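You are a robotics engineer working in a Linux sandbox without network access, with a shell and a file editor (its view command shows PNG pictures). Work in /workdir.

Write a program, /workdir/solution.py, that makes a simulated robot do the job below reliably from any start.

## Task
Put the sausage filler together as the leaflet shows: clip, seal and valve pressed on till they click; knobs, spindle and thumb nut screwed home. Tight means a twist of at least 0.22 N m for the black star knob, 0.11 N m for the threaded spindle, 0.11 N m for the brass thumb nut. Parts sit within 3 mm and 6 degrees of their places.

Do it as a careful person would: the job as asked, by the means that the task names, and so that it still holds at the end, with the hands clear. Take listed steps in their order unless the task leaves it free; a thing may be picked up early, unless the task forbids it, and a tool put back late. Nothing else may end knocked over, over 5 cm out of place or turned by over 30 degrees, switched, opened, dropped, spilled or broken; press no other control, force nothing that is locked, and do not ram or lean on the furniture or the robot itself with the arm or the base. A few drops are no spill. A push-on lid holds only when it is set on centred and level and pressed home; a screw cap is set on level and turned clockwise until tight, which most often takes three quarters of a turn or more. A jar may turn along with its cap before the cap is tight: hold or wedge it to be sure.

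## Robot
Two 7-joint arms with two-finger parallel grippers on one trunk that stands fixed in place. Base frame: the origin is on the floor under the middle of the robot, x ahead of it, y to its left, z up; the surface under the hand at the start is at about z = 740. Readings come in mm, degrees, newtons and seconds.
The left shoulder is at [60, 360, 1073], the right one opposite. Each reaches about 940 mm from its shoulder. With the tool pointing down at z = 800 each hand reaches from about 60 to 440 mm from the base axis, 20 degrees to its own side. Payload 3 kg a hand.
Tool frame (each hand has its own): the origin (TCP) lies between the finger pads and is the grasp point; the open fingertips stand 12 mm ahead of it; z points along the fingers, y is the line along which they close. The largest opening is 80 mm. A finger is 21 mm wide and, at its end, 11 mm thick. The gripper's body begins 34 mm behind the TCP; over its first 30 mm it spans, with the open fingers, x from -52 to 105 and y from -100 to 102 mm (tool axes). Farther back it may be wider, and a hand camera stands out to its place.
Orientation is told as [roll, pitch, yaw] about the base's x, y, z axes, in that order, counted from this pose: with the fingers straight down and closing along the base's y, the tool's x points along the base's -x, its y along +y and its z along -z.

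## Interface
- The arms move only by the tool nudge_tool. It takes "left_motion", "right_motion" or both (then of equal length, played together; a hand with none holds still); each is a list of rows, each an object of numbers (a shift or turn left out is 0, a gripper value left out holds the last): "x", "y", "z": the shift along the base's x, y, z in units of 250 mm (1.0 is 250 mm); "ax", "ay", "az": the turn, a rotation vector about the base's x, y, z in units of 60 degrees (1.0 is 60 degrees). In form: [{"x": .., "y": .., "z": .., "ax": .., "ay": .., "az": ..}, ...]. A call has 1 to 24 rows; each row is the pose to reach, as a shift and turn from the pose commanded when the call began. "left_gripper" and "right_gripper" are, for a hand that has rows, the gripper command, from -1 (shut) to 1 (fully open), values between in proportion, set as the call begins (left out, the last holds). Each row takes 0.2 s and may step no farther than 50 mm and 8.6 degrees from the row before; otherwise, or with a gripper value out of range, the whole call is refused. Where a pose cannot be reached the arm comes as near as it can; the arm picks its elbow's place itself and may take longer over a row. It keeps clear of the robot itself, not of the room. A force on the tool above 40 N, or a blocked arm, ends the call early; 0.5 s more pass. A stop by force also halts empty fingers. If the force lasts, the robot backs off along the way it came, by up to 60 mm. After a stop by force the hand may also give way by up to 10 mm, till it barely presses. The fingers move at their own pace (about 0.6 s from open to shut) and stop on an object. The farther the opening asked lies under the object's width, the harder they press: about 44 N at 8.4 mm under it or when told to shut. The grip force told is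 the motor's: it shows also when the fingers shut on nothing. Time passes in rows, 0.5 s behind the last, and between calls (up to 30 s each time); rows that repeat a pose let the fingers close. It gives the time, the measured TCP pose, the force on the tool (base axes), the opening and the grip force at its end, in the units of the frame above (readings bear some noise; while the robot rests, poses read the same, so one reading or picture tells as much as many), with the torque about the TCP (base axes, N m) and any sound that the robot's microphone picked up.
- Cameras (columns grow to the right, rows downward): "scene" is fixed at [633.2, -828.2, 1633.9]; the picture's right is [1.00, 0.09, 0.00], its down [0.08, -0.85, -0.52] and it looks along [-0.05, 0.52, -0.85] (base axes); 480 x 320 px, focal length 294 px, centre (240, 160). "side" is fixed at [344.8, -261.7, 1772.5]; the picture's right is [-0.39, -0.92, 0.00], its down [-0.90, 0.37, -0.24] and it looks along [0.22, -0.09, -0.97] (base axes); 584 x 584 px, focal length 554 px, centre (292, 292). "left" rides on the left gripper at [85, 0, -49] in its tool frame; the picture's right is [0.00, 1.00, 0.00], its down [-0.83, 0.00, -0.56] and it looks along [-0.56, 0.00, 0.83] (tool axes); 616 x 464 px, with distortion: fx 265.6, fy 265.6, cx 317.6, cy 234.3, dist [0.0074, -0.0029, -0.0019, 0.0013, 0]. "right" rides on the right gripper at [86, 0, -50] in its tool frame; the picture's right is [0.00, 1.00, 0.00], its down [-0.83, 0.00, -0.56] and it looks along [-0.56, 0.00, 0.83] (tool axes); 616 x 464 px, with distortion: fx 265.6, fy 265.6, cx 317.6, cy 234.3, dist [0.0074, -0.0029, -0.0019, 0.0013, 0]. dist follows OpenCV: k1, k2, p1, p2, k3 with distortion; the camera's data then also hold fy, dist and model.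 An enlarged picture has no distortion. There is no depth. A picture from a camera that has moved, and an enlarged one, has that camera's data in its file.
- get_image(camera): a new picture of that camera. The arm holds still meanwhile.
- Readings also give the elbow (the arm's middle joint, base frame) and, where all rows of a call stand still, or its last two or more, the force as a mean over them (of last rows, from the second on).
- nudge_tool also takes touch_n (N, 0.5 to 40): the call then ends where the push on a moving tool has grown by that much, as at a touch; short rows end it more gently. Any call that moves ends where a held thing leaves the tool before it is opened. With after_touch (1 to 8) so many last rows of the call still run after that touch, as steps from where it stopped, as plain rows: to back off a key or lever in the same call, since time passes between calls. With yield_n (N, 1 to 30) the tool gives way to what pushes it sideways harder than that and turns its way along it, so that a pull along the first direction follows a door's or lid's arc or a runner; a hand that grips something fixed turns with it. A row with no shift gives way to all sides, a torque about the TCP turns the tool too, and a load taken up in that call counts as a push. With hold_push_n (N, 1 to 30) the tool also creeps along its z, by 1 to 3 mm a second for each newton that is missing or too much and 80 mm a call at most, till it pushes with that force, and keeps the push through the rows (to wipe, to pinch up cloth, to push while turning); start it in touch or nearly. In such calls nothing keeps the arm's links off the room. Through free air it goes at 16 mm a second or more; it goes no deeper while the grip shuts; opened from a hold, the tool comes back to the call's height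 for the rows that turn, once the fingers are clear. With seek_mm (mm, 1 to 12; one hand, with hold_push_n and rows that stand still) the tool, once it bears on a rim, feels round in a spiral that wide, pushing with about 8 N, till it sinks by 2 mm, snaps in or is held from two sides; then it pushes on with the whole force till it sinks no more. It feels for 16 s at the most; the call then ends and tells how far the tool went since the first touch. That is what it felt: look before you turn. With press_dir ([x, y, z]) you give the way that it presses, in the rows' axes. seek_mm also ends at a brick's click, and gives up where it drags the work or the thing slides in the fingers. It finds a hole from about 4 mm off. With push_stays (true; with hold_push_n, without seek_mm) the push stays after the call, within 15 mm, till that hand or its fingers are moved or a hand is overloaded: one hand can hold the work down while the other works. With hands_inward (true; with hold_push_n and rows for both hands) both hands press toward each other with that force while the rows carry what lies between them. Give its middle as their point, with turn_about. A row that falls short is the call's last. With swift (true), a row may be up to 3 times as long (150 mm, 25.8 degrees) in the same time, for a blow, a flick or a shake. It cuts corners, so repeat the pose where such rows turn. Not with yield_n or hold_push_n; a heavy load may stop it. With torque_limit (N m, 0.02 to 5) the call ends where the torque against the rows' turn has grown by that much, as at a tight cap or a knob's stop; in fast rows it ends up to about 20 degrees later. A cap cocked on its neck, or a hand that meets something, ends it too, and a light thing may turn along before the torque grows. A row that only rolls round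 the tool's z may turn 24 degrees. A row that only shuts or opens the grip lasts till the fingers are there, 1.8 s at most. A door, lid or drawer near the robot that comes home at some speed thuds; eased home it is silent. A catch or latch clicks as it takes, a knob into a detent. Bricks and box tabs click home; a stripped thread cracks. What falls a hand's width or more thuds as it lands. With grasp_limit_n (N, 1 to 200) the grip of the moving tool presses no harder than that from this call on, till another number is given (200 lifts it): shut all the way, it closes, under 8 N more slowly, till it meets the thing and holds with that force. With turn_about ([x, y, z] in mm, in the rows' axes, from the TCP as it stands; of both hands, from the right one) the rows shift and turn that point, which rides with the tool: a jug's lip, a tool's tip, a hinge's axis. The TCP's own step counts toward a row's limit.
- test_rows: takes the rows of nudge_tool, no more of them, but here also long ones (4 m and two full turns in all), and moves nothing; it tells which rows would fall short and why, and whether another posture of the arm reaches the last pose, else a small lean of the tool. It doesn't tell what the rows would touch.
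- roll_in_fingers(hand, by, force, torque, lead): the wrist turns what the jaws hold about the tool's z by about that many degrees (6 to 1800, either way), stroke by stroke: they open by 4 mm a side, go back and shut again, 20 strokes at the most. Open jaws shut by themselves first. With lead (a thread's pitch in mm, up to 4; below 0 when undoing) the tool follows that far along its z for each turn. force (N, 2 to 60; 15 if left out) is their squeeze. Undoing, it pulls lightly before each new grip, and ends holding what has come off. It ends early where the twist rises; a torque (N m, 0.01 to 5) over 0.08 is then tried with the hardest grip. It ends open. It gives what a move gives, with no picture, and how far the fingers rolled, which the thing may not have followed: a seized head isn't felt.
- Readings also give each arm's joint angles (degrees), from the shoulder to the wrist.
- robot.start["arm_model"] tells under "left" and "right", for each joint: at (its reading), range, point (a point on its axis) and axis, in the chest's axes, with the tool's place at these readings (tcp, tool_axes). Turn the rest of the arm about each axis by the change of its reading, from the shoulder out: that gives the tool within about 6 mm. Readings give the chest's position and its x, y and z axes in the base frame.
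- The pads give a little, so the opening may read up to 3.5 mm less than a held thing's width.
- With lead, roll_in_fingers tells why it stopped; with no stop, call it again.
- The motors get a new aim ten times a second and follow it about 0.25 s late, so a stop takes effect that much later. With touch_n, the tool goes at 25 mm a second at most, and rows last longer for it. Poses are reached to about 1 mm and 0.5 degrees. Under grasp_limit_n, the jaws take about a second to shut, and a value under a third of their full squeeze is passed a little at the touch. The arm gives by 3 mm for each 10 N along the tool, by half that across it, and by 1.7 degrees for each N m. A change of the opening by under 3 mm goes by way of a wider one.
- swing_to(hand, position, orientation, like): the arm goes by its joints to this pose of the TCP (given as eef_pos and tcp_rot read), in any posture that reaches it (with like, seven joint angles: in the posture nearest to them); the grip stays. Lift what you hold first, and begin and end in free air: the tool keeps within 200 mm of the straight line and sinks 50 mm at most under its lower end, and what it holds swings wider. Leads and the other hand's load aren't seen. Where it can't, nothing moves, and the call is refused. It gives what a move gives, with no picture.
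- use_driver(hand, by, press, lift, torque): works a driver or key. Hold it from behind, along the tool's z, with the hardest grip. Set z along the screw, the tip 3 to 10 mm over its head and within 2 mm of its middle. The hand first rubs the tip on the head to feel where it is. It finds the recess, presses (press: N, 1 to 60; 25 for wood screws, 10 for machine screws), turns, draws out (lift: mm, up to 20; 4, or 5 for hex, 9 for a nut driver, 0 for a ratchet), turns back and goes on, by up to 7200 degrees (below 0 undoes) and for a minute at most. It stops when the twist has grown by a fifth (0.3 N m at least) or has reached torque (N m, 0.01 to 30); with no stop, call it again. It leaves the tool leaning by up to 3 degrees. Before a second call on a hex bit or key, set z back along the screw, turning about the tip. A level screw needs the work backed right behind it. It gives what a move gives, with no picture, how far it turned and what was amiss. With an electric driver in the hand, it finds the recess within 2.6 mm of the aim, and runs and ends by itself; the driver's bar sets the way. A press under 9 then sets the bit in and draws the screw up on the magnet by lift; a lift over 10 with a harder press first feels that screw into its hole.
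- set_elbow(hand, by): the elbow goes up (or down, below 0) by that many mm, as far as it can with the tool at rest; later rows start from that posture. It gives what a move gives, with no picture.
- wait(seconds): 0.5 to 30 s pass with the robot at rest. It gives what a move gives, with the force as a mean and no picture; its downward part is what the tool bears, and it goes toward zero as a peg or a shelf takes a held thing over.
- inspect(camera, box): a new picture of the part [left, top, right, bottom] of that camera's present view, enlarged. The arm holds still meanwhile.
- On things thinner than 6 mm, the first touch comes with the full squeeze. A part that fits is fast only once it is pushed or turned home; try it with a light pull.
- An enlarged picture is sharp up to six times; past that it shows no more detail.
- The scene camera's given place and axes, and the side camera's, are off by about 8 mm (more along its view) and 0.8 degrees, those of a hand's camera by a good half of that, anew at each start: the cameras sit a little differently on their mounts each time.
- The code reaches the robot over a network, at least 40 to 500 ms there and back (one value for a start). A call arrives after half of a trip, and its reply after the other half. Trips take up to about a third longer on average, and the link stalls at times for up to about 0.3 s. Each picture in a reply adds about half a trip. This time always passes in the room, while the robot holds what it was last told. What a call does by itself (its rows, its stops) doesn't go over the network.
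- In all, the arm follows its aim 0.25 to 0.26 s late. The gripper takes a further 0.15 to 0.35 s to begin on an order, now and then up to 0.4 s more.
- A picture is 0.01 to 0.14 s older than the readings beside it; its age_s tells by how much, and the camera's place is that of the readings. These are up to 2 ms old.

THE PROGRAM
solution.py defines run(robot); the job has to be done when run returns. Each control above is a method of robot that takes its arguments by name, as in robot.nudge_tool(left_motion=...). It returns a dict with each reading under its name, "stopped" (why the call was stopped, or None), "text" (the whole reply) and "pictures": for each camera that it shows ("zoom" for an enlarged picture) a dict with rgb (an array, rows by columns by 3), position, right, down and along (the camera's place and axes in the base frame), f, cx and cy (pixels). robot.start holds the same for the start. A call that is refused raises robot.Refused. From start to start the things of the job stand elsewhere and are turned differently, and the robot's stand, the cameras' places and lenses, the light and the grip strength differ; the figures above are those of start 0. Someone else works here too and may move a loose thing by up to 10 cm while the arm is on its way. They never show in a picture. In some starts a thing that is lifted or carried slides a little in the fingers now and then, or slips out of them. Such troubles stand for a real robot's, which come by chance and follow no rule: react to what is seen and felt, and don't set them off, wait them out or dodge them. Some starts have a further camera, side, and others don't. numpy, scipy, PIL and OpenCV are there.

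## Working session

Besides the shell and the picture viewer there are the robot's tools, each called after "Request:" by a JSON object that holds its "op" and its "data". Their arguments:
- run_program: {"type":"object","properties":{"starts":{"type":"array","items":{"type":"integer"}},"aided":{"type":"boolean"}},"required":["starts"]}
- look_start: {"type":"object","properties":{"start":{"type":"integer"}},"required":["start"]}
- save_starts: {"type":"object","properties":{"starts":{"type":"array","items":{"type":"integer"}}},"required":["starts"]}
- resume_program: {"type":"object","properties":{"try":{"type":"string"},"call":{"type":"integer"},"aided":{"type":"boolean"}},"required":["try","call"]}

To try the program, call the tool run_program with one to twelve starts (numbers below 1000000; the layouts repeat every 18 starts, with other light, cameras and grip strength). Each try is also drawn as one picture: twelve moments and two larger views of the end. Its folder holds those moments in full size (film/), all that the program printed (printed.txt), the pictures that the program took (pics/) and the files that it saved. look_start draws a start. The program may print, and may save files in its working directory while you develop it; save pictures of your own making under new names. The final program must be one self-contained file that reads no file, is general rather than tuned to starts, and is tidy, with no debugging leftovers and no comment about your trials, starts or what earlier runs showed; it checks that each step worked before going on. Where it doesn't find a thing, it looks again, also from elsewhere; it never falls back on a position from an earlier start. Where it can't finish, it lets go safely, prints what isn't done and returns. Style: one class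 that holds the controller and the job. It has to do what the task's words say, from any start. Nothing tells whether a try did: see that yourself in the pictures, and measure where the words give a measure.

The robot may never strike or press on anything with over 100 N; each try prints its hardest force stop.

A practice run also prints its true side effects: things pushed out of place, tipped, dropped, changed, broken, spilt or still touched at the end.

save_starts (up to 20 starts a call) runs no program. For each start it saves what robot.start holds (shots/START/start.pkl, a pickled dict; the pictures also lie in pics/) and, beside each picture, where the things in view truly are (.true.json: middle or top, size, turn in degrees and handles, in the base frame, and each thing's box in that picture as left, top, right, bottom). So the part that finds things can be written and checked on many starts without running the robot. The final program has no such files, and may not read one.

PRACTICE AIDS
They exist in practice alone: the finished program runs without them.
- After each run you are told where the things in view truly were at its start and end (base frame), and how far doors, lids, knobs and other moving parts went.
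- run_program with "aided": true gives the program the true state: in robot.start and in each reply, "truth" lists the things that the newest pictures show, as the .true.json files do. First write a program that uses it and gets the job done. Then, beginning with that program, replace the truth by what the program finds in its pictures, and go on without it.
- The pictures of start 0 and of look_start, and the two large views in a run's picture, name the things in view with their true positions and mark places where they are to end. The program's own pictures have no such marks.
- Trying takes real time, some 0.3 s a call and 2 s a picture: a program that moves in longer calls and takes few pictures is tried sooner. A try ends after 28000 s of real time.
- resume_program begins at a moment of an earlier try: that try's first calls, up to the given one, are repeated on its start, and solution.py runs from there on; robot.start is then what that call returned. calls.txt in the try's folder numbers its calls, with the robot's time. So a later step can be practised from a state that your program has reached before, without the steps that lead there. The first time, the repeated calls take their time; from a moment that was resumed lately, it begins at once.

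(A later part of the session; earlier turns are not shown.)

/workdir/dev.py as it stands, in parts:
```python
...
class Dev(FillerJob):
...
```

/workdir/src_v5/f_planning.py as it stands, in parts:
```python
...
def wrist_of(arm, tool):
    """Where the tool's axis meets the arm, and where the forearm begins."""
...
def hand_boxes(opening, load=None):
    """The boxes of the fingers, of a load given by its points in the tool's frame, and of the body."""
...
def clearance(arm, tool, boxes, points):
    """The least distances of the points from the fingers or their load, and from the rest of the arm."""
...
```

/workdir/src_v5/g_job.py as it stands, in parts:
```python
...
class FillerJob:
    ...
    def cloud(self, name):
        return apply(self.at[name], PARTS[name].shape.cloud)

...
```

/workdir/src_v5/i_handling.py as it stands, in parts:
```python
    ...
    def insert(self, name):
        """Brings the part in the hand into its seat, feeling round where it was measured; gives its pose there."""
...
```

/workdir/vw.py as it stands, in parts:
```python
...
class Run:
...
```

Request:
{"op": "run_program", "data": {"starts": [1012,1013,1014,1015,1016,1017,1018,1019,1020,1021], "aided": true}}

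```text
start 1012: the program ran to its end; ended at 1838 s after 756 calls; force stops 0; side effects: none; picture: runs/042_start1012/film.png
truly, at the start (base frame, mm): green filler base middle [655.0, -135.0, 819.0], turned -92.0 degrees; filled steel barrel middle [626.0, 86.0, 790.0], turned -161.0 degrees; white nozzle middle [480.0, -177.0, 754.0], turned 98.0 degrees; white piston middle [357.0, 84.0, 760.0], turned -1.0 degrees; green bridge bar middle [378.0, -417.0, 747.0], turned -114.0 degrees; crank middle [598.0, -562.0, 762.0], turned -27.0 degrees; red nozzle clip middle [719.0, -333.0, 764.0], turned 108.0 degrees; orange seal ring middle [460.0, 133.0, 744.0], turned 25.0 degrees; blue air valve middle [522.0, -314.0, 781.0], turned -108.0 degrees; black star knob middle [426.0, -73.0, 753.0], turned -1.0 degrees; black star knob middle [518.0, -53.0, 753.0], turned -99.0 degrees; threaded spindle middle [572.0, -330.0, 803.0], turned -108.0 degrees; brass thumb nut middle [405.0, -256.0, 751.0], turned -111.0 degrees; spindle block middle [551.0, -324.0, 757.0], turned -108.0 degrees; black crown knob middle [498.0, 315.0, 753.0], turned -90.0 degrees; three-armed crown middle [403.0, 285.0, 749.0], turned -90.0 degrees
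truly, at the end (base frame, mm): green filler base middle [653.0, -135.0, 819.0], turned -93.0 degrees; filled steel barrel middle [636.0, -134.0, 810.0], turned -93.0 degrees; white nozzle middle [554.0, -130.0, 781.0], turned -80.0 degrees; white piston middle [650.0, -134.0, 850.0], turned -154.0 degrees; green bridge bar middle [649.0, -134.0, 881.0], turned -93.0 degrees; crank middle [648.0, -166.0, 988.0], turned -92.0 degrees; red nozzle clip middle [583.0, -131.0, 792.0], turned 87.0 degrees; orange seal ring middle [650.0, -134.0, 841.0], turned 20.0 degrees; blue air valve middle [629.0, -144.0, 852.0], turned 160.0 degrees; black star knob middle [652.0, -60.0, 901.0], turned 174.0 degrees; black star knob middle [644.0, -210.0, 901.0], turned 114.0 degrees; threaded spindle middle [649.0, -134.0, 929.0], turned -2.0 degrees; brass thumb nut middle [649.0, -134.0, 989.0], turned 50.0 degrees; carrot round middle [395.0, 725.0, 761.0], turned -53.0 degrees; squash round middle [395.0, 650.0, 761.0], turned -90.0 degrees; steel skewer middle [378.0, 495.0, 823.0], turned -90.0 degrees
Trying again, since the knob 2 does not get tight.
The filler is put together.

start 1013: the program ran to its end; ended at 1710 s after 860 calls; force stops 0; side effects: none; picture: runs/042_start1013/film.png
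truly, at the start (base frame, mm): green filler base middle [725.0, -127.0, 819.0], turned 84.0 degrees; filled steel barrel middle [766.0, 104.0, 790.0], turned 92.0 degrees; white nozzle middle [435.0, -149.0, 754.0], turned 88.0 degrees; white piston middle [580.0, 132.0, 760.0], turned -86.0 degrees; green bridge bar middle [714.0, -533.0, 747.0], turned -81.0 degrees; crank middle [596.0, -294.0, 762.0], turned 89.0 degrees; red nozzle clip middle [687.0, -317.0, 764.0], turned 5.0 degrees; orange seal ring middle [558.0, -15.0, 744.0], turned 16.0 degrees; blue air valve middle [747.0, -316.0, 781.0], turned -77.0 degrees; black star knob middle [520.0, -178.0, 753.0], turned -6.0 degrees; black star knob middle [475.0, -605.0, 753.0], turned -19.0 degrees; threaded spindle middle [798.0, -304.0, 803.0], turned -77.0 degrees; brass thumb nut middle [499.0, -406.0, 751.0], turned -6.0 degrees; spindle block middle [776.0, -309.0, 757.0], turned -77.0 degrees; three-armed crown middle [503.0, 285.0, 749.0], turned -90.0 degrees; black crown knob middle [598.0, 315.0, 753.0], turned -90.0 degrees
truly, at the end (base frame, mm): green filler base middle [678.0, -115.0, 819.0], turned 53.0 degrees; filled steel barrel middle [691.0, -126.0, 810.0], turned 51.0 degrees; white nozzle middle [755.0, -177.0, 781.0], turned 72.0 degrees; white piston middle [682.0, -117.0, 850.0], turned -9.0 degrees; green bridge bar middle [682.0, -118.0, 881.0], turned -127.0 degrees; crank middle [701.0, -92.0, 988.0], turned 53.0 degrees; red nozzle clip middle [733.0, -159.0, 792.0], turned 51.0 degrees; orange seal ring middle [682.0, -117.0, 841.0], turned 80.0 degrees; blue air valve middle [704.0, -121.0, 852.0], turned -54.0 degrees; black star knob middle [728.0, -59.0, 901.0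], turned 146.0 degrees; black star knob middle [637.0, -178.0, 901.0], turned 89.0 degrees; threaded spindle middle [682.0, -118.0, 929.0], turned 144.0 degrees; brass thumb nut middle [682.0, -118.0, 989.0], turned 7.0 degrees; blue dripping dish middle [90.0, -673.0, 754.0], turned -180.0 degrees; rotisserie middle [-60.0, -838.0, 807.0], turned -180.0 degrees; carrot round middle [495.0, 724.0, 761.0], turned -53.0 degrees
Trying again, since not in sight where it was: nozzle.
Trying again, since the nut slipped out of the fingers.
Trying again, since the nut slipped out of the fingers.
The filler is put together.

start 1014: the program ran to its end; ended at 1695 s after 857 calls; force stops 1, the hardest at 40 N; side effects: none; picture: runs/042_start1014/film.png
truly, at the start (base frame, mm): green filler base middle [608.0, -280.0, 819.0], turned -18.0 degrees; filled steel barrel middle [616.0, -44.0, 790.0], turned 160.0 degrees; white nozzle middle [404.0, -184.0, 754.0], turned 81.0 degrees; white piston middle [701.0, 204.0, 760.0], turned -172.0 degrees; green bridge bar middle [661.0, -555.0, 747.0], turned -137.0 degrees; crank middle [386.0, -310.0, 762.0], turned 34.0 degrees; red nozzle clip middle [511.0, -9.0, 764.0], turned -91.0 degrees; orange seal ring middle [468.0, 150.0, 744.0], turned -160.0 degrees; blue air valve middle [568.0, -431.0, 781.0], turned -86.0 degrees; black star knob middle [513.0, -103.0, 753.0], turned -56.0 degrees; black star knob middle [400.0, -501.0, 753.0], turned -98.0 degrees; threaded spindle middle [619.0, -427.0, 803.0], turned -86.0 degrees; brass thumb nut middle [406.0, -414.0, 751.0], turned -75.0 degrees; spindle block middle [597.0, -428.0, 757.0], turned -86.0 degrees; sausage filler leaflet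 middle [838.0, -120.0, 873.0], turned -89.0 degrees; black crown knob middle [498.0, 315.0, 753.0], turned -90.0 degrees
truly, at the end (base frame, mm): green filler base middle [577.0, -165.0, 819.0], turned 30.0 degrees; filled steel barrel middle [586.0, -180.0, 810.0], turned 29.0 degrees; white nozzle middle [626.0, -252.0, 781.0], turned 176.0 degrees; white piston middle [580.0, -168.0, 850.0], turned -30.0 degrees; green bridge bar middle [580.0, -171.0, 881.0], turned -150.0 degrees; crank middle [608.0, -154.0, 988.0], turned 30.0 degrees; red nozzle clip middle [612.0, -227.0, 792.0], turned 30.0 degrees; orange seal ring middle [580.0, -168.0, 841.0], turned 154.0 degrees; blue air valve middle [599.0, -180.0, 852.0], turned -76.0 degrees; black star knob middle [515.0, -207.0, 901.0], turned 125.0 degrees; black star knob middle [645.0, -133.0, 901.0], turned -54.0 degrees; threaded spindle middle [580.0, -171.0, 929.0], turned 120.0 degrees; brass thumb nut middle [580.0, -171.0, 989.0], turned 85.0 degrees; carrot round middle [395.0, 724.0, 761.0], turned -53.0 degrees; squash round middle [395.0, 649.0, 761.0], turned -90.0 degrees; steel skewer middle [378.0, 495.0, 823.0], turned -90.0 degrees
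Trying again, since the hand met something.
Trying again, since the barrel is not where it was.
Trying again, since not in sight where it was: seal.
The filler is put together.

start 1015: the program ran to its end; ended at 1562 s after 769 calls; force stops 0; side effects: none; picture: runs/042_start1015/film.png
truly, at the start (base frame, mm): green filler base middle [675.0, -225.0, 819.0], turned -90.0 degrees; filled steel barrel middle [703.0, 25.0, 790.0], turned 4.0 degrees; white nozzle middle [421.0, -156.0, 754.0], turned 110.0 degrees; white piston middle [502.0, 88.0, 760.0], turned 149.0 degrees; green bridge bar middle [492.0, -372.0, 747.0], turned -74.0 degrees; crank middle [604.0, -63.0, 762.0], turned -106.0 degrees; red nozzle clip middle [524.0, -220.0, 764.0], turned -41.0 degrees; orange seal ring middle [460.0, -27.0, 744.0], turned -10.0 degrees; blue air valve middle [644.0, -441.0, 781.0], turned -104.0 degrees; black star knob middle [399.0, -507.0, 753.0], turned 161.0 degrees; black star knob middle [570.0, -328.0, 753.0], turned -69.0 degrees; threaded spindle middle [694.0, -454.0, 803.0], turned -104.0 degrees; brass thumb nut middle [394.0, -309.0, 751.0], turned -32.0 degrees; black crown knob middle [548.0, 265.0, 753.0], turned -90.0 degrees; three-armed crown middle [453.0, 235.0, 749.0], turned -90.0 degrees; steel skewer middle [428.0, 355.0, 823.0], turned -90.0 degrees
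truly, at the end (base frame, mm): green filler base middle [675.0, -225.0, 819.0], turned -90.0 degrees; filled steel barrel middle [657.0, -226.0, 810.0], turned -90.0 degrees; white nozzle middle [575.0, -226.0, 781.0], turned -76.0 degrees; white piston middle [670.0, -226.0, 850.0], turned -150.0 degrees; green bridge bar middle [669.0, -226.0, 881.0], turned -90.0 degrees; crank middle [669.0, -257.0, 988.0], turned -90.0 degrees; red nozzle clip middle [604.0, -226.0, 792.0], turned 90.0 degrees; orange seal ring middle [670.0, -226.0, 841.0], turned 49.0 degrees; blue air valve middle [650.0, -237.0, 852.0], turned 165.0 degrees; black star knob middle [669.0, -150.0, 901.0], turned -52.0 degrees; black star knob middle [669.0, -300.0, 901.0], turned 65.0 degrees; threaded spindle middle [669.0, -226.0, 929.0], turned 0.0 degrees; brass thumb nut middle [669.0, -226.0, 989.0], turned 40.0 degrees; blue dripping dish middle [40.0, -723.0, 754.0], turned -180.0 degrees; steel skewer middle [428.0, 445.0, 823.0], turned -90.0 degrees
The filler is put together.

start 1016: the program ran to its end; ended at 1750 s after 798 calls; force stops 0; side effects: none; picture: runs/042_start1016/film.png
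truly, at the start (base frame, mm): green filler base middle [532.0, -328.0, 819.0], turned 176.0 degrees; filled steel barrel middle [671.0, -116.0, 790.0], turned 179.0 degrees; white nozzle middle [355.0, -307.0, 754.0], turned 100.0 degrees; white piston middle [590.0, 4.0, 760.0], turned 123.0 degrees; green bridge bar middle [474.0, -644.0, 747.0], turned -179.0 degrees; crank middle [627.0, -505.0, 762.0], turned 94.0 degrees; red nozzle clip middle [478.0, -468.0, 764.0], turned 92.0 degrees; orange seal ring middle [518.0, -166.0, 744.0], turned 2.0 degrees; blue air valve middle [616.0, -592.0, 781.0], turned -98.0 degrees; black star knob middle [555.0, -778.0, 753.0], turned -93.0 degrees; black star knob middle [420.0, -493.0, 753.0], turned -11.0 degrees; threaded spindle middle [667.0, -600.0, 803.0], turned -98.0 degrees; brass thumb nut middle [428.0, -593.0, 751.0], turned 46.0 degrees; black crown knob middle [498.0, 115.0, 753.0], turned -90.0 degrees; three-armed crown middle [403.0, 85.0, 749.0], turned -90.0 degrees; steel skewer middle [378.0, 205.0, 823.0], turned -90.0 degrees
truly, at the end (base frame, mm): green filler base middle [528.0, -353.0, 819.0], turned -168.0 degrees; filled steel barrel middle [524.0, -337.0, 810.0], turned -168.0 degrees; white nozzle middle [507.0, -257.0, 781.0], turned -155.0 degrees; white piston middle [528.0, -350.0, 850.0], turned 131.0 degrees; green bridge bar middle [528.0, -348.0, 881.0], turned -168.0 degrees; crank middle [497.0, -355.0, 988.0], turned -168.0 degrees; red nozzle clip middle [513.0, -285.0, 792.0], turned -168.0 degrees; orange seal ring middle [528.0, -350.0, 841.0], turned -18.0 degrees; blue air valve middle [513.0, -333.0, 852.0], turned 85.0 degrees; black star knob middle [454.0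, -363.0, 901.0], turned -13.0 degrees; black star knob middle [600.0, -333.0, 901.0], turned 47.0 degrees; threaded spindle middle [528.0, -348.0, 929.0], turned 102.0 degrees; brass thumb nut middle [527.0, -348.0, 989.0], turned -171.0 degrees
The filler is put together.

start 1017: the program ran to its end; ended at 1684 s after 840 calls; force stops 0; side effects: none; picture: runs/042_start1017/film.png
truly, at the start (base frame, mm): green filler base middle [762.0, -162.0, 819.0], turned -92.0 degrees; filled steel barrel middle [830.0, 97.0, 790.0], turned 14.0 degrees; white nozzle middle [510.0, -240.0, 754.0], turned 98.0 degrees; white piston middle [597.0, 164.0, 760.0], turned -94.0 degrees; green bridge bar middle [719.0, -347.0, 747.0], turned 172.0 degrees; crank middle [581.0, -431.0, 762.0], turned 159.0 degrees; red nozzle clip middle [702.0, -3.0, 764.0], turned 50.0 degrees; orange seal ring middle [614.0, -212.0, 744.0], turned 103.0 degrees; blue air valve middle [720.0, -461.0, 781.0], turned -91.0 degrees; black star knob middle [500.0, -340.0, 753.0], turned 178.0 degrees; black star knob middle [670.0, -530.0, 753.0], turned 74.0 degrees; threaded spindle middle [772.0, -462.0, 803.0], turned -91.0 degrees; brass thumb nut middle [581.0, -515.0, 751.0], turned -112.0 degrees; three-armed crown middle [553.0, 285.0, 749.0], turned -90.0 degrees; black crown knob middle [648.0, 315.0, 753.0], turned -90.0 degrees; steel skewer middle [528.0, 405.0, 823.0], turned -90.0 degrees
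truly, at the end (base frame, mm): green filler base middle [762.0, -162.0, 819.0], turned -92.0 degrees; filled steel barrel middle [744.0, -160.0, 810.0], turned -92.0 degrees; white nozzle middle [662.0, -158.0, 781.0], turned 74.0 degrees; white piston middle [757.0, -161.0, 850.0], turned -152.0 degrees; green bridge bar middle [757.0, -161.0, 881.0], turned -92.0 degrees; crank middle [756.0, -193.0, 988.0], turned -92.0 degrees; red nozzle clip middle [691.0, -159.0, 792.0], turned 89.0 degrees; orange seal ring middle [757.0, -161.0, 841.0], turned 101.0 degrees; blue air valve middle [737.0, -171.0, 852.0], turned 178.0 degrees; black star knob middle [753.0, -236.0, 901.0], turned -60.0 degrees; black star knob middle [759.0, -86.0, 901.0], turned -177.0 degrees; threaded spindle middle [757.0, -161.0, 929.0], turned -2.0 degrees; brass thumb nut middle [757.0, -161.0, 989.0], turned -40.0 degrees; blue dripping dish middle [140.0, -673.0, 754.0], turned -180.0 degrees; rotisserie middle [-10.0, -838.0, 807.0], turned -180.0 degrees
Trying again, since not in sight where it was: bridge.
Trying again, since the knob 2 slipped out of the fingers.
The filler is put together.

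start 1018: the program ran to its end; ended at 950 s after 580 calls; force stops 0; side effects: none; picture: runs/042_start1018/film.png
truly, at the start (base frame, mm): green filler base middle [581.0, -138.0, 819.0], turned -3.0 degrees; filled steel barrel middle [619.0, -3.0, 790.0], turned 70.0 degrees; white nozzle middle [342.0, -226.0, 754.0], turned 81.0 degrees; white piston middle [479.0, 136.0, 760.0], turned 173.0 degrees; green bridge bar middle [609.0, -537.0, 747.0], turned 161.0 degrees; crank middle [411.0, -399.0, 762.0], turned 35.0 degrees; red nozzle clip middle [533.0, -252.0, 764.0], turned 31.0 degrees; orange seal ring middle [339.0, 9.0, 744.0], turned 157.0 degrees; blue air valve middle [615.0, -390.0, 781.0], turned -120.0 degrees; black star knob middle [347.0, -586.0, 753.0], turned 131.0 degrees; black star knob middle [411.0, -189.0, 753.0], turned -24.0 degrees; threaded spindle middle [660.0, -416.0, 803.0], turned -120.0 degrees; brass thumb nut middle [453.0, -242.0, 751.0], turned -8.0 degrees; spindle block middle [641.0, -405.0, 757.0], turned -120.0 degrees; sausage filler leaflet middle [826.0, -175.0, 873.0], turned -92.0 degrees
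truly, at the end (base frame, mm): green filler base middle [581.0, -138.0, 819.0], turned -3.0 degrees; filled steel barrel middle [581.0, -156.0, 810.0], turned -3.0 degrees; white nozzle middle [576.0, -238.0, 781.0], turned 88.0 degrees; white piston middle [581.0, -143.0, 850.0], turned -62.0 degrees; green bridge bar middle [609.0, -537.0, 747.0], turned 161.0 degrees; crank middle [411.0, -399.0, 762.0], turned 35.0 degrees; red nozzle clip middle [578.0, -210.0, 792.0], turned -3.0 degrees; orange seal ring middle [493.0, -91.0, 759.0], turned 158.0 degrees; blue air valve middle [615.0, -390.0, 781.0], turned -120.0 degrees; black star knob middle [347.0, -586.0, 753.0], turned 131.0 degrees; black star knob middle [411.0, -189.0, 753.0], turned -24.0 degrees; threaded spindle middle [660.0, -416.0, 803.0], turned -120.0 degrees; brass thumb nut middle [453.0, -242.0, 751.0], turned -8.0 degrees; carrot round middle [345.0, 675.0, 761.0], turned -53.0 degrees; squash round middle [345.0, 600.0, 761.0], turned -90.0 degrees; carrot round middle [423.0, 681.0, 761.0], turned 21.0 degrees
Trying again, since the seal slipped out of the fingers.
Trying again, since the seal is not to be seen.
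Trying again, since the seal is not to be seen.
Trying again, since the seal is not to be seen.
Trying again, since the seal is not to be seen.
Trying again, since the seal is not to be seen.
Trying again, since the seal is not to be seen.
Trying again, since the seal is not to be seen.
Trying again, since the seal is not to be seen.
Giving up, since the seal is not to be seen. Not done: seal, valve, bridge, knob 1, knob 2, spindle, crank, nut

start 1019: the program ran to its end; ended at 1783 s after 756 calls; force stops 0; side effects: none; picture: runs/042_start1019/film.png
truly, at the start (base frame, mm): green filler base middle [606.0, -230.0, 819.0], turned -2.0 degrees; filled steel barrel middle [651.0, 127.0, 790.0], turned 110.0 degrees; white nozzle middle [334.0, -132.0, 754.0], turned 89.0 degrees; white piston middle [559.0, -25.0, 760.0], turned -84.0 degrees; green bridge bar middle [640.0, -609.0, 747.0], turned 86.0 degrees; crank middle [426.0, -280.0, 762.0], turned 7.0 degrees; red nozzle clip middle [403.0, -216.0, 764.0], turned -139.0 degrees; orange seal ring middle [521.0, 98.0, 744.0], turned -81.0 degrees; blue air valve middle [685.0, -438.0, 781.0], turned -96.0 degrees; black star knob middle [641.0, -361.0, 753.0], turned -7.0 degrees; black star knob middle [427.0, -49.0, 753.0], turned -2.0 degrees; threaded spindle middle [737.0, -443.0, 803.0], turned -96.0 degrees; brass thumb nut middle [487.0, -123.0, 751.0], turned 67.0 degrees; spindle block middle [715.0, -441.0, 757.0], turned -96.0 degrees; black crown knob middle [498.0, 315.0, 753.0], turned -90.0 degrees; three-armed crown middle [403.0, 285.0, 749.0], turned -90.0 degrees
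truly, at the end (base frame, mm): green filler base middle [606.0, -231.0, 819.0], turned -2.0 degrees; filled steel barrel middle [605.0, -248.0, 810.0], turned -3.0 degrees; white nozzle middle [601.0, -329.0, 781.0], turned 55.0 degrees; white piston middle [605.0, -234.0, 850.0], turned -63.0 degrees; green bridge bar middle [606.0, -236.0, 881.0], turned 178.0 degrees; crank middle [638.0, -237.0, 988.0], turned -2.0 degrees; red nozzle clip middle [603.0, -301.0, 792.0], turned -4.0 degrees; orange seal ring middle [605.0, -234.0, 841.0], turned -85.0 degrees; blue air valve middle [616.0, -255.0, 852.0], turned -106.0 degrees; black star knob middle [681.0, -239.0, 901.0], turned 92.0 degrees; black star knob middle [531.0, -233.0, 901.0], turned 155.0 degrees; threaded spindle middle [606.0, -236.0, 929.0], turned 88.0 degrees; brass thumb nut middle [607.0, -236.0, 989.0], turned -177.0 degrees
Trying again, since the bridge is not where it was.
The filler is put together.

start 1020: the program ran to its end; ended at 1607 s after 752 calls; force stops 0; side effects: none; picture: runs/042_start1020/film.png
truly, at the start (base frame, mm): green filler base middle [595.0, -169.0, 819.0], turned -98.0 degrees; filled steel barrel middle [490.0, 100.0, 790.0], turned -31.0 degrees; white nozzle middle [350.0, -89.0, 754.0], turned 85.0 degrees; white piston middle [334.0, 91.0, 760.0], turned -109.0 degrees; green bridge bar middle [399.0, -251.0, 747.0], turned -80.0 degrees; crank middle [408.0, -530.0, 762.0], turned -130.0 degrees; red nozzle clip middle [294.0, -275.0, 764.0], turned -32.0 degrees; orange seal ring middle [458.0, -86.0, 744.0], turned 165.0 degrees; blue air valve middle [457.0, -403.0, 781.0], turned -102.0 degrees; black star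 knob middle [276.0, -38.0, 753.0], turned -174.0 degrees; black star knob middle [626.0, -401.0, 753.0], turned -43.0 degrees; threaded spindle middle [508.0, -414.0, 803.0], turned -102.0 degrees; brass thumb nut middle [473.0, -200.0, 751.0], turned 58.0 degrees; spindle block middle [486.0, -409.0, 757.0], turned -102.0 degrees; black crown knob middle [448.0, 315.0, 753.0], turned -90.0 degrees; three-armed crown middle [353.0, 285.0, 749.0], turned -90.0 degrees
truly, at the end (base frame, mm): green filler base middle [595.0, -169.0, 819.0], turned -98.0 degrees; filled steel barrel middle [577.0, -167.0, 810.0], turned -99.0 degrees; white nozzle middle [496.0, -154.0, 781.0], turned -85.0 degrees; white piston middle [590.0, -169.0, 850.0], turned -161.0 degrees; green bridge bar middle [589.0, -168.0, 881.0], turned -98.0 degrees; crank middle [585.0, -199.0, 988.0], turned -98.0 degrees; red nozzle clip middle [524.0, -158.0, 792.0], turned 81.0 degrees; orange seal ring middle [590.0, -169.0, 841.0], turned 169.0 degrees; blue air valve middle [568.0, -176.0, 852.0], turned 153.0 degrees; black star knob middle [600.0, -94.0, 901.0], turned -63.0 degrees; black star knob middle [579.0, -243.0, 901.0], turned -62.0 degrees; threaded spindle middle [589.0, -168.0, 929.0], turned -8.0 degrees; brass thumb nut middle [589.0, -168.0, 989.0], turned -133.0 degrees; squash round middle [345.0, 650.0, 761.0], turned -90.0 degrees; steel skewer middle [328.0, 495.0, 823.0], turned -90.0 degrees; carrot round middle [423.0, 731.0, 761.0], turned 21.0 degrees
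Trying again, since the knob 1 is not where it was.
The filler is put together.

start 1021: the program ran to its end; ended at 1688 s after 740 calls; force stops 0; side effects: none; picture: runs/042_start1021/film.png
truly, at the start (base frame, mm): green filler base middle [727.0, -133.0, 819.0], turned -114.0 degrees; filled steel barrel middle [706.0, 52.0, 790.0], turned -85.0 degrees; white nozzle middle [526.0, -112.0, 754.0], turned 87.0 degrees; white piston middle [475.0, 131.0, 760.0], turned -66.0 degrees; green bridge bar middle [643.0, -538.0, 747.0], turned -4.0 degrees; crank middle [508.0, -444.0, 762.0], turned -130.0 degrees; red nozzle clip middle [503.0, -337.0, 764.0], turned -42.0 degrees; orange seal ring middle [539.0, 11.0, 744.0], turned -60.0 degrees; blue air valve middle [708.0, -434.0, 781.0], turned -76.0 degrees; black star knob middle [792.0, -327.0, 753.0], turned 38.0 degrees; black star knob middle [647.0, -296.0, 753.0], turned -26.0 degrees; threaded spindle middle [758.0, -421.0, 803.0], turned -76.0 degrees; brass thumb nut middle [582.0, -169.0, 751.0], turned -3.0 degrees; spindle block middle [737.0, -427.0, 757.0], turned -76.0 degrees; three-armed crown middle [503.0, 285.0, 749.0], turned -90.0 degrees; black crown knob middle [598.0, 315.0, 753.0], turned -90.0 degrees
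truly, at the end (base frame, mm): green filler base middle [727.0, -133.0, 819.0], turned -114.0 degrees; filled steel barrel middle [712.0, -125.0, 810.0], turned -113.0 degrees; white nozzle middle [637.0, -93.0, 781.0], turned 53.0 degrees; white piston middle [723.0, -131.0, 850.0], turned -174.0 degrees; green bridge bar middle [723.0, -131.0, 881.0], turned 66.0 degrees; crank middle [711.0, -160.0, 988.0], turned -113.0 degrees; red nozzle clip middle [663.0, -105.0, 792.0], turned 67.0 degrees; orange seal ring middle [723.0, -131.0, 841.0], turned 7.0 degrees; blue air valve middle [701.0, -133.0, 852.0], turned 141.0 degrees; black star knob middle [692.0, -199.0, 901.0], turned 41.0 degrees; black star knob middle [752.0, -62.0, 901.0], turned 38.0 degrees; threaded spindle middle [723.0, -131.0, 929.0], turned -23.0 degrees; brass thumb nut middle [723.0, -131.0, 989.0], turned 35.0 degrees; blue dripping dish middle [90.0, -673.0, 754.0], turned -180.0 degrees; rotisserie middle [-60.0, -838.0, 807.0], turned -180.0 degrees; carrot round middle [495.0, 725.0, 761.0], turned -53.0 degrees
Trying again, since the hand met something.
The filler is put together.
```

```bash
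cd /workdir; python rep.py 042
```

```text
042_start1012 | barr + r0.5/.85 | nozz + r-0.6/.74 | clip + | pist + r1.2/.92 | seal + | valv + | brid + r0.8/.71 | knob1 + r0.8/.99 | knob2 + !!497:the knob 2 does not get tight!! r0.1/.98 r0.2/.98 | spin + r1.0/.84 | cran + r1.3/.89 | nut x x x + r-0.5/.92 [756 1838s] real 2427.6533846855164 cpu 218.276039969
042_start1013 | barr pv + r0.6/.86 | nozz !!107:not in sight where it was: nozzle!! Snozzle + r-1.2/.96 | clip sd ~3/1 ~4/0 + | pist x ~4/2 + r1.1/.96 | seal + | valv + | brid + r0.7/.77 | knob1 + r1.1/.97 | knob2 x + r0.6/.00 | spin + r0.7/.81 | cran + r1.5/.77 | nut !!709:the nut slipped out of the fingers!! Snut !!748:the nut slipped out of the fingers!! Snut + r0.3/.84 [860 1710s] real 2196.400144100189 cpu 253.958948817
042_start1014 !!17:the hand met something!! | barr pv sd pv sd pv !!153:the barrel is not where it was!! Sbarrel + r0.1/.95 | nozz sd !!252:not in sight where it was: seal!! Sseal + r-1.6/.96 | clip + | pist + r0.0/.94 | seal + | valv + | brid + r0.6/.77 | knob1 + r0.2/.98 | knob2 + r0.5/.00 | spin + r11.1/.82 r0.6/.81 | cran + r0.9/.80 | nut + r-0.4/.91 [857 1695s] real 2360.075552225113 cpu 325.290285826
042_start1015 | barr sd + r0.4/.88 | nozz + r-0.0/.83 | clip + | pist + r0.8/.99 | seal + | valv + | brid + r0.2/.79 | knob1 sd + r0.6/.00 | knob2 + r7.0/.97 r0.4/.98 | spin + r1.0/.84 | cran + r0.5/.93 | nut x + r0.0/.90 [769 1562s] real 2078.436502456665 cpu 237.43343431
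042_start1016 | barr sd pv + r0.7/.94 | nozz sd + r0.0/.88 | clip sd + | pist + r1.1/.95 | seal + | valv + | brid + r0.9/.74 | knob1 + r0.2/.00 | knob2 + r0.8/.99 | spin + r0.8/.83 | cran + r2.0/.90 | nut + r5.9/.94 r1.0/.92 [798 1750s] real 2217.6047418117523 cpu 246.167398681
042_start1017 | barr LEFT ~6/1 sd + r0.4/.85 | nozz + r-0.1/.95 | clip + | pist ~4/1 + r0.6/.92 | seal !!262:not in sight where it was: bridge!! Sbridge + | valv + | brid ~2/6 + r0.5/.68 | knob1 ~0/5 + r0.6/.96 | knob2 !!522:the knob 2 slipped out of the fingers!! Sknob 2 + r0.3/.95 | spin ~6/1 + r11.5/.84 r1.1/.80 | cran + r1.4/.86 | nut + r-0.3/.89 [840 1684s] real 2282.602632045746 cpu 284.23993401
042_start1018 | barr sd + r0.2/.78 | nozz + r-0.5/.89 | clip ~4/1 + | pist LEFT sd + r0.1/.96 | seal !!306:the seal slipped out of the fingers!! Sseal !!336:IN RECOVERY the seal is not to be seen!! Sseal !!367:IN RECOVERY the seal is not to be seen!! Sseal !!397:IN RECOVERY the seal is not to be seen!! Sseal !!428:IN RECOVERY the seal is not to be seen!! Sseal !!458:IN RECOVERY the seal is not to be seen!! Sseal !!489:IN RECOVERY the seal is not to be seen!! Sseal !!518:IN RECOVERY the seal is not to be seen!! Sseal !!548:IN RECOVERY the seal is not to be seen!! Sseal !!578:IN RECOVERY the seal is not to be seen!! [580 950s] real 1324.401204109192 cpu 169.45236973
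042_start1019 | barr sd + r0.7/.97 | nozz + r-0.4/.95 | clip + | pist + r0.5/.93 | seal + | valv + | brid !!320:the bridge is not where it was!! Sbridge + r0.6/.77 | knob1 + r0.2/.99 | knob2 + r0.3/.97 | spin + r11.2/.86 r0.7/.87 | cran + r1.2/.90 | nut + r-0.5/.97 [756 1783s] real 2255.6647996902466 cpu 245.835151684
042_start1020 | barr + r0.9/.89 | nozz + r-0.2/.70 | clip + | pist + r0.8/.95 | seal + | valv + | brid + r0.2/.69 | knob1 !!327:the knob 1 is not where it was!! Sknob 1 + r0.4/.97 | knob2 + r0.5/.99 | spin + r0.2/.88 | cran + r1.2/.87 | nut sd x + r5.4/.93 r-0.6/.90 [752 1607s] real 2083.318335533142 cpu 230.860190142
042_start1021 | barr + r0.9/.92 | nozz + r-0.6/.82 | clip ~5/4 + | pist + r0.9/.96 | seal + | valv + | brid + r0.6/.74 | knob1 !!336:the hand met something!! sd + r0.8/.99 | knob2 + r6.8/.96 r0.5/.96 | spin + r11.3/.87 r0.6/.87 | cran + r1.4/.84 | nut + r-0.5/.93 [740 1688s] real 2083.1098947525024 cpu 224.338454314
```

```bash
cd /workdir; c() { sed -E 's/\[ +/[/g; s/ +/ /g' | cut -c1-${1:-260}; }; head -8 runs/042_start1014/log.txt | c; sed -n 10,18p runs/042_start1014/calls.txt | tr '\n' ';'; echo; echo; grep -E "^\[(32[5-9]|33[0-9]) " runs/042_start1021/log.txt | c; echo; grep -E "^\[(4[6-9][0-9]|50[0-9]|51[0-9]) " runs/042_start1012/log.txt | grep -vE "filler base|side base" | c 330
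```

```text
[17 59s] [450.1 -673.7 752.5] w 40.0 F [0.6 0.2 1.4] {'touch_n': 3} stopped in row 15 (right hand): the force on the tool passed its limit at 40 N (the readings are from after the stop)
[17 59s] !!!!! TROUBLE the hand met something
[33 114s] [450.9 -675.3 750.7] w 39.8 F [1.1 0.5 0. ] {'touch_n': 3} stopped in row 14 TOUCH
[47 134s] calibrated [97.1 3.3 -56.3] table 740.0 0.87 err [-0.3 0.6 0. ] yaw -0.1 tilt 0.0/0
[51 174s] knob? [398. -500.6] True [0.52, 1.0]
[55 180s] knob? [510.6 -103. ] True [0.48, 1.0]
[55 180s] base [606. -284.6 740. ] err [-0.3 0.6 0. ] yaw -0.1 tilt 0.0/0
[55 180s] block [598.5 -428.3 740. ] err [1.5 -0.3 0. ] yaw -0.5 tilt 0.0/0
10 17.9 s nudge_tool;11 18.0 s inspect;12 19.9 s nudge_tool;13 19.9 s inspect;14 47.8 s nudge_tool;15 52.9 s nudge_tool;16 55.1 s nudge_tool;17 58.6 s nudge_tool;18 61.2 s nudge_tool;

[325 727s] #50 filler base [721.9 -129.9 740. ] q0.83 err [-0.1 0.9 0. ] yaw -0.1 tilt 0.0/0 moved [-0.2 0.2] -0.6
[327 727s] #51 side base [721.9 -129.9 740. ] q0.80 err [-0.1 0.9 0. ] yaw -0.1 tilt 0.0/0 cam [483.3 169.7 1012.6] [-0.1 1.8 -0.8]
[327 727s] #52 review bridge [721.9 -129.8 874. ] q0.74 err [-1.1 1.2 0. ] yaw 0.2 tilt 0.0/0 off 0.6
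[329 740s] ===== knob 1 real 1067s
[330 740s] pick knob 1 right w33.7 twist -103 lean 12
[334 753s] #53 measure knob 1 [791.9 -327.7 740. ] q0.99 err [-0.1 -0.7 0. ] yaw -0.2 tilt 0.0/0 
[336 758s] [795.7 -326.1 773.4] w 54.6 F [0.8 -0.1 0.3] {'touch_n': 6} the right forearm leant on something, up to 43 N | hardest press of base, trunk or arm so far: 42 N | stopped in row 6 (right hand): the arm was blocked (forearm on something outside)
[336 758s] !!!!! TROUBLE the hand met something
[337 761s] [796.4 -325.2 822.7] w 54.6 F [0.3 -0.2 -0.8] {'touch_n': 15} the right forearm leant on something, up to 15 N | hardest press of base, trunk or arm so far: 42 N
[337 761s] ===== knob 1 real 1085s
[338 761s] pick knob 1 right w33.7 twist 77 lean 12
[339 767s] [794.4 -326. 933.8] w 54.6 F [0. -0.4 -0.1] {} hardest press of base, trunk or arm so far: 42 N

[480 1027s] [652.2 -60.9 911.1] w 33.5 F [1.5 -0.3 0.6] {'torque_limit': 0.15} stopped in row 3 (right hand): the torque grew by the amount asked
[482 1050s] roll_in_fingers [654. -56.3 911.5] w 50.9 F [-0.3 0.4 0.2] {'hand': 'right', 'by': 240, 'torque': 0.38} fingers rolled: 240.0 | strokes: 3
[484 1095s] roll_in_fingers [651.6 -61.3 911.7] w 51.6 F [0.2 0.8 0. ] {'hand': 'right', 'by': 240, 'torque': 0.38} fingers rolled: 240.0 | strokes: 5
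[486 1119s] roll_in_fingers [650.4 -58.7 913.9] w 51.6 F [0.1 0.2 -0.3] {'hand': 'right', 'by': 240, 'torque': 0.38} fingers rolled: 240.0 | strokes: 3
[488 1151s] roll_in_fingers [652.6 -60.1 914.5] w 51.2 F [0. 0.6 0. ] {'hand': 'right', 'by': 240, 'torque': 0.38} fingers rolled: 240.0 | strokes: 3
[490 1185s] roll_in_fingers [651.8 -60.7 914.5] w 50.8 F [-0.4 0. -0.1] {'hand': 'right', 'by': 240, 'torque': 0.38} fingers rolled: 240.0 | strokes: 4
[492 1209s] roll_in_fingers [652.5 -59.6 914.4] w 50.8 F [-0.2 0.2 0.3] {'hand': 'right', 'by': 240, 'torque': 0.38} fingers rolled: 240.0 | strokes: 3
[494 1245s] roll_in_fingers [652.3 -62. 915.8] w 50.8 F [-0.3 0. -0.1] {'hand': 'right', 'by': 240, 'torque': 0.38} fingers rolled: 240.0 | strokes: 4
[496 1278s] roll_in_fingers [652.8 -59. 915. ] w 51.1 F [-0.3 0.2 0.1] {'hand': 'right', 'by': 240, 'torque': 0.38} fingers rolled: 240.0 | strokes: 3
[497 1278s] !!!!! TROUBLE the knob 2 does not get tight
[500 1287s] ===== knob 2 real 1756s
[508 1297s] #68 review knob 2 [652.6 -60.9 888. ] q0.98 err [0.6 -0.9 0. ] yaw 0.7 tilt 0.0/0 off 0.1
[515 1310s] [652.2 -59.1 909.9] w 34.1 F [0. -0.3 -0.3] {'torque_limit': 0.15} stopped in row 2 (right hand): the torque grew by the amount asked
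[517 1343s] roll_in_fingers [651.7 -59.9 908.8] w 52.2 F [-0.6 1. 0.1] {'hand': 'right', 'by': 240, 'torque': 0.38} fingers rolled: 240.0 | strokes: 4
[519 1365s] roll_in_fingers [652.6 -59. 911.5] w 51.8 F [0.2 -0.3 0.1] {'hand': 'right', 'by': 240, 'torque': 0.38} fingers rolled: 240.0 | strokes: 2
```

```bash
cd /workdir; for d in runs/042*; do echo -n "${d: -4}: "; grep roll_in $d/log.txt | sed -E "s/.*\[ *[-0-9.]+ +[-0-9.]+ +([0-9.]+) *\] w ([0-9.]+).*'torque': ([0-9.]+)\}/\3 z\1/; s/fingers rolled: //; s/ \| strokes: /\//; s/\| hardest.*N//; s/\|.*rose to the torque.*/ OK/; s/\.[0-9] / /2" | tr '\n' ';' | cut -c1-700; echo; done; grep roll_in runs/042_start1012/log.txt | tail -7 | cut -c60-400 | head -4
```

```text
1012: 0.38 z912.7 240.0/3;0.38 z914.9 240.0/3;0.38 z914.4 240.0/3;0.38 z913.6 240.0/2;0.38 z914.2 240.0/3;0.38 z914.9 59.0/2  OK;0.38 z911.5 240.0/3;0.38 z911.7 240.0/5;0.38 z913.9 240.0/3;0.38 z914.5 240.0/3;0.38 z914.5 240.0/4;0.38 z914.4 240.0/3;0.38 z915.8 240.0/4;0.38 z915. 240.0/3;0.38 z908.8 240.0/4;0.38 z911.5 240.0/2;0.38 z910.9 56.0/2  OK;0.18 z960.6 2.0/2  OK;0.18 z998.7 2.0/2  OK;

1013: 0.38 z908.9 11.0/2  OK;0.38 z911. 12.0/2  OK;0.18 z960.5 2.0/2  OK;0.18 z1001.6 2.0/2  OK;

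1014: 0.38 z909.1 12.0/2  OK;0.38 z910.6 12.0/2  OK;0.18 z959.5 2.0/2  OK;0.18 z1000.1 3.0/2  OK;

1015: 0.38 z910. 2.0/2  OK;0.38 z910.9 2.0/2  OK;0.18 z961.5 2.0/2  OK;0.18 z999.7 2.0/2  OK;

1016: 0.38 z909.9 2.0/2  OK;0.38 z911. 2.0/2  OK;0.18 z961. 2.0/2  OK;0.18 z1000.7 2.0/2  OK;

1017: 0.38 z911.6 1.0/2  OK;0.38 z911.5 2.0/2  OK;0.18 z962.2 2.0/2  OK;0.18 z999.1 2.0/2  OK;

1018: 
1019: 0.38 z911.6 11.0/2  OK;0.38 z909.6 12.0/2  OK;0.18 z962.7 2.0/2  OK;0.18 z999.3 2.0/2  OK;

1020: 0.38 z910.1 58.0/4  OK;0.38 z909.8 1.0/2  OK;0.18 z963.4 2.0/2  OK;0.18 z999.9 2.0/2  OK;

1021: 0.38 z910.8 hardest press of base, trunk or arm so far: 42 N  OK;0.38 z909.5 hardest press of base, trunk or arm so far: 42 N  OK;0.18 z960.9 hardest press of base, trunk or arm so far: 42 N  OK;0.18 z998.2 hardest press of base, trunk or arm so far: 42 N  OK;

F [-0.3  0.  -0.1] {'hand': 'right', 'by': 240, 'torque': 0.38} fingers rolled: 240.0 | strokes: 4
F [-0.3  0.2  0.1] {'hand': 'right', 'by': 240, 'torque': 0.38} fingers rolled: 240.0 | strokes: 3
F [-0.6  1.   0.1] {'hand': 'right', 'by': 240, 'torque': 0.38} fingers rolled: 240.0 | strokes: 4
F [ 0.2 -0.3  0.1] {'hand': 'right', 'by': 240, 'torque': 0.38} fingers rolled: 240.0 | strokes: 2
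```

```bash
cd /workdir; cat > t18.py <<'E'
import sys; sys.path.insert(0,'/workdir')
from dev import *
j=Dev(None,'runs/042_start1021/state_336_trouble.pkl')
print(j.tool, j.now['right_joint angles'], j.now['right_elbow'], j.arm.shoulder, wrist_of(j.arm,j.tool))
for n in j.at: print(n,np.round(clearance(j.arm,j.tool,hand_boxes(54),j.cloud(n)),1),j.cloud(n)[:,2].max())
print('strangers',clearance(j.arm,j.tool,hand_boxes(54),j.strangers))
m=j.now['arm_model']['right']
for p,a,t in zip(m['point'],m['axis'],m['at']): print(np.array(p),np.array(a),t)
print(m['tcp'])
E
python t18.py; ls runs/042_start1021/film runs/042_start1021/o05[23]*
```

```text
[[  -0.6    0.8    0.1  795.6]
 [   0.8    0.6   -0.2 -326.1]
 [  -0.2    0.    -1.   773.4]
 [   0.     0.     0.     1. ]] [20.4, 55.9, -20.0, 84.2, 10.8, 35.2, 53.7] [354.7, -277.3, 1184.6] [  60.7 -359.7 1072.5] (array([ 765.8, -293.5,  975.6]), array([ 679.3, -305.6,  964.8]))
base [60. 23.] 897.1000071394838
block [29.8 34.3] 774.0000000153952
spindle [46.3  8.5] 861.5000000093672
crank [60. 60.] 785.0000000000107
nut [60. 60.] 761.9999999979623
knob 1 [ 6.8 35.7] 766.0000000294469
knob 2 [60. 60.] 766.0000000085591
barrel [60.  44.1] 860.0000038797966
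nozzle [60. 60.] 798.0525848457281
clip [60. 60.] 816.0000026142986
piston [60.  51.4] 870.0000008299043
seal [60.  49.9] 845.000003655245
valve [60. 60.] 866.9999995285182
bridge [60.  16.5] 888.0000080974486
strangers (np.float64(40.06152906201683), np.float64(11.506920798629134))
[  60. -360.    0.] [0. 0. 1.] -0.2
[  60. -360.    0.] [0. 1. 0.] -6.61
[  23.6 -359.9  313.9] [-0.1  0.   1. ] 0.55
[ 105.6 -359.4  323.4] [-0.  1. -0.] 126.95
[ 478.7 -357.2  200.6] [ 0.9  0.  -0.5] 0.07
[ 478.7 -357.2  200.6] [-0.  1.  0.] 59.66
[ 566.7 -356.8   93.6] [ 0.  0. -1.] 0.3
[566.7, -356.8, -6.4]
runs/042_start1021/o052_review_bridge.jpg
runs/042_start1021/o053_measure_knob1.jpg

runs/042_start1021/film:
00_0s.png
01_53s.png
02_130s.png
03_193s.png
04_280s.png
05_391s.png
06_605s.png
07_837s.png
08_1098s.png
09_1286s.png
10_1503s.png
11_1688s.png
```

```bash
cd /workdir; grep -E "^\[(30[0-9]|31[0-9]|32[0-9]) " runs/042_start1018/log.txt | cut -c1-200; python - <<'E'
from vw import *
R=Run('042_start1018')
ns=[n for n in R.V if 306<n<336]; print(ns)
ims=[cv2.resize(cv2.imread(R.P[n]),(616,464)) for n in ns[:4]]
cv2.imwrite('m.png',np.vstack([np.hstack(ims[:2]),np.hstack(ims[2:4])]))
E
sed -n 296,312p src/g_job.py
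```

```text
[304 571s]   #47 load1 seal [338.5   7.6 773.2] q0.83 err [ 0.5 -0.4  0.7] yaw 0.0 tilt 0.9/0 slid [-0.4 -0.2 -1.4] [ 0.1 -0.9  0. ]
[306 576s]      [496.9 -93.5 934.7] w 24.2 F [1.6 0.5 0.5] {} heard: thud | stopped in row 9 (right hand): the held thing left the tool
[306 576s] !!!!! TROUBLE the seal slipped out of the fingers
[307 579s] SEARCH seal
[310, 312, 314, 317, 319, 321, 323, 325, 328, 330, 332, 334]
        found = self.identify(name, views, self.top & (cv2.dilate(taken, disc(4)) == 0))
        if "knob" in name:
            found = sorted(found, key=lambda T: gap(T, self.at.get(name, self.at["block"])))
            found = (T for T in map(self.true_knob, found) if T is not None)
        for T in found:
            if name in self.at:
                self.displace(name, T @ inv(self.at[name]))
            self.at[name] = T
            return True
        return False

    def true_knob(self, guess):
        """The pose of a knob from close by, unless it is the smaller knob of another kit."""
        self.travel(self.viewpoint(guess[:3, 3], 190, 65, -45), 80)
        view = self.look(guess[:3, 3] + 15 * UP, 75)
        ours, theirs = (locate([view], shape, guess, 8, 30) for shape in (SHAPES["knob"], LOOK_ALIKE))
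        return ours.pose if ours.quality > max(0.45, theirs.quality) else None
```

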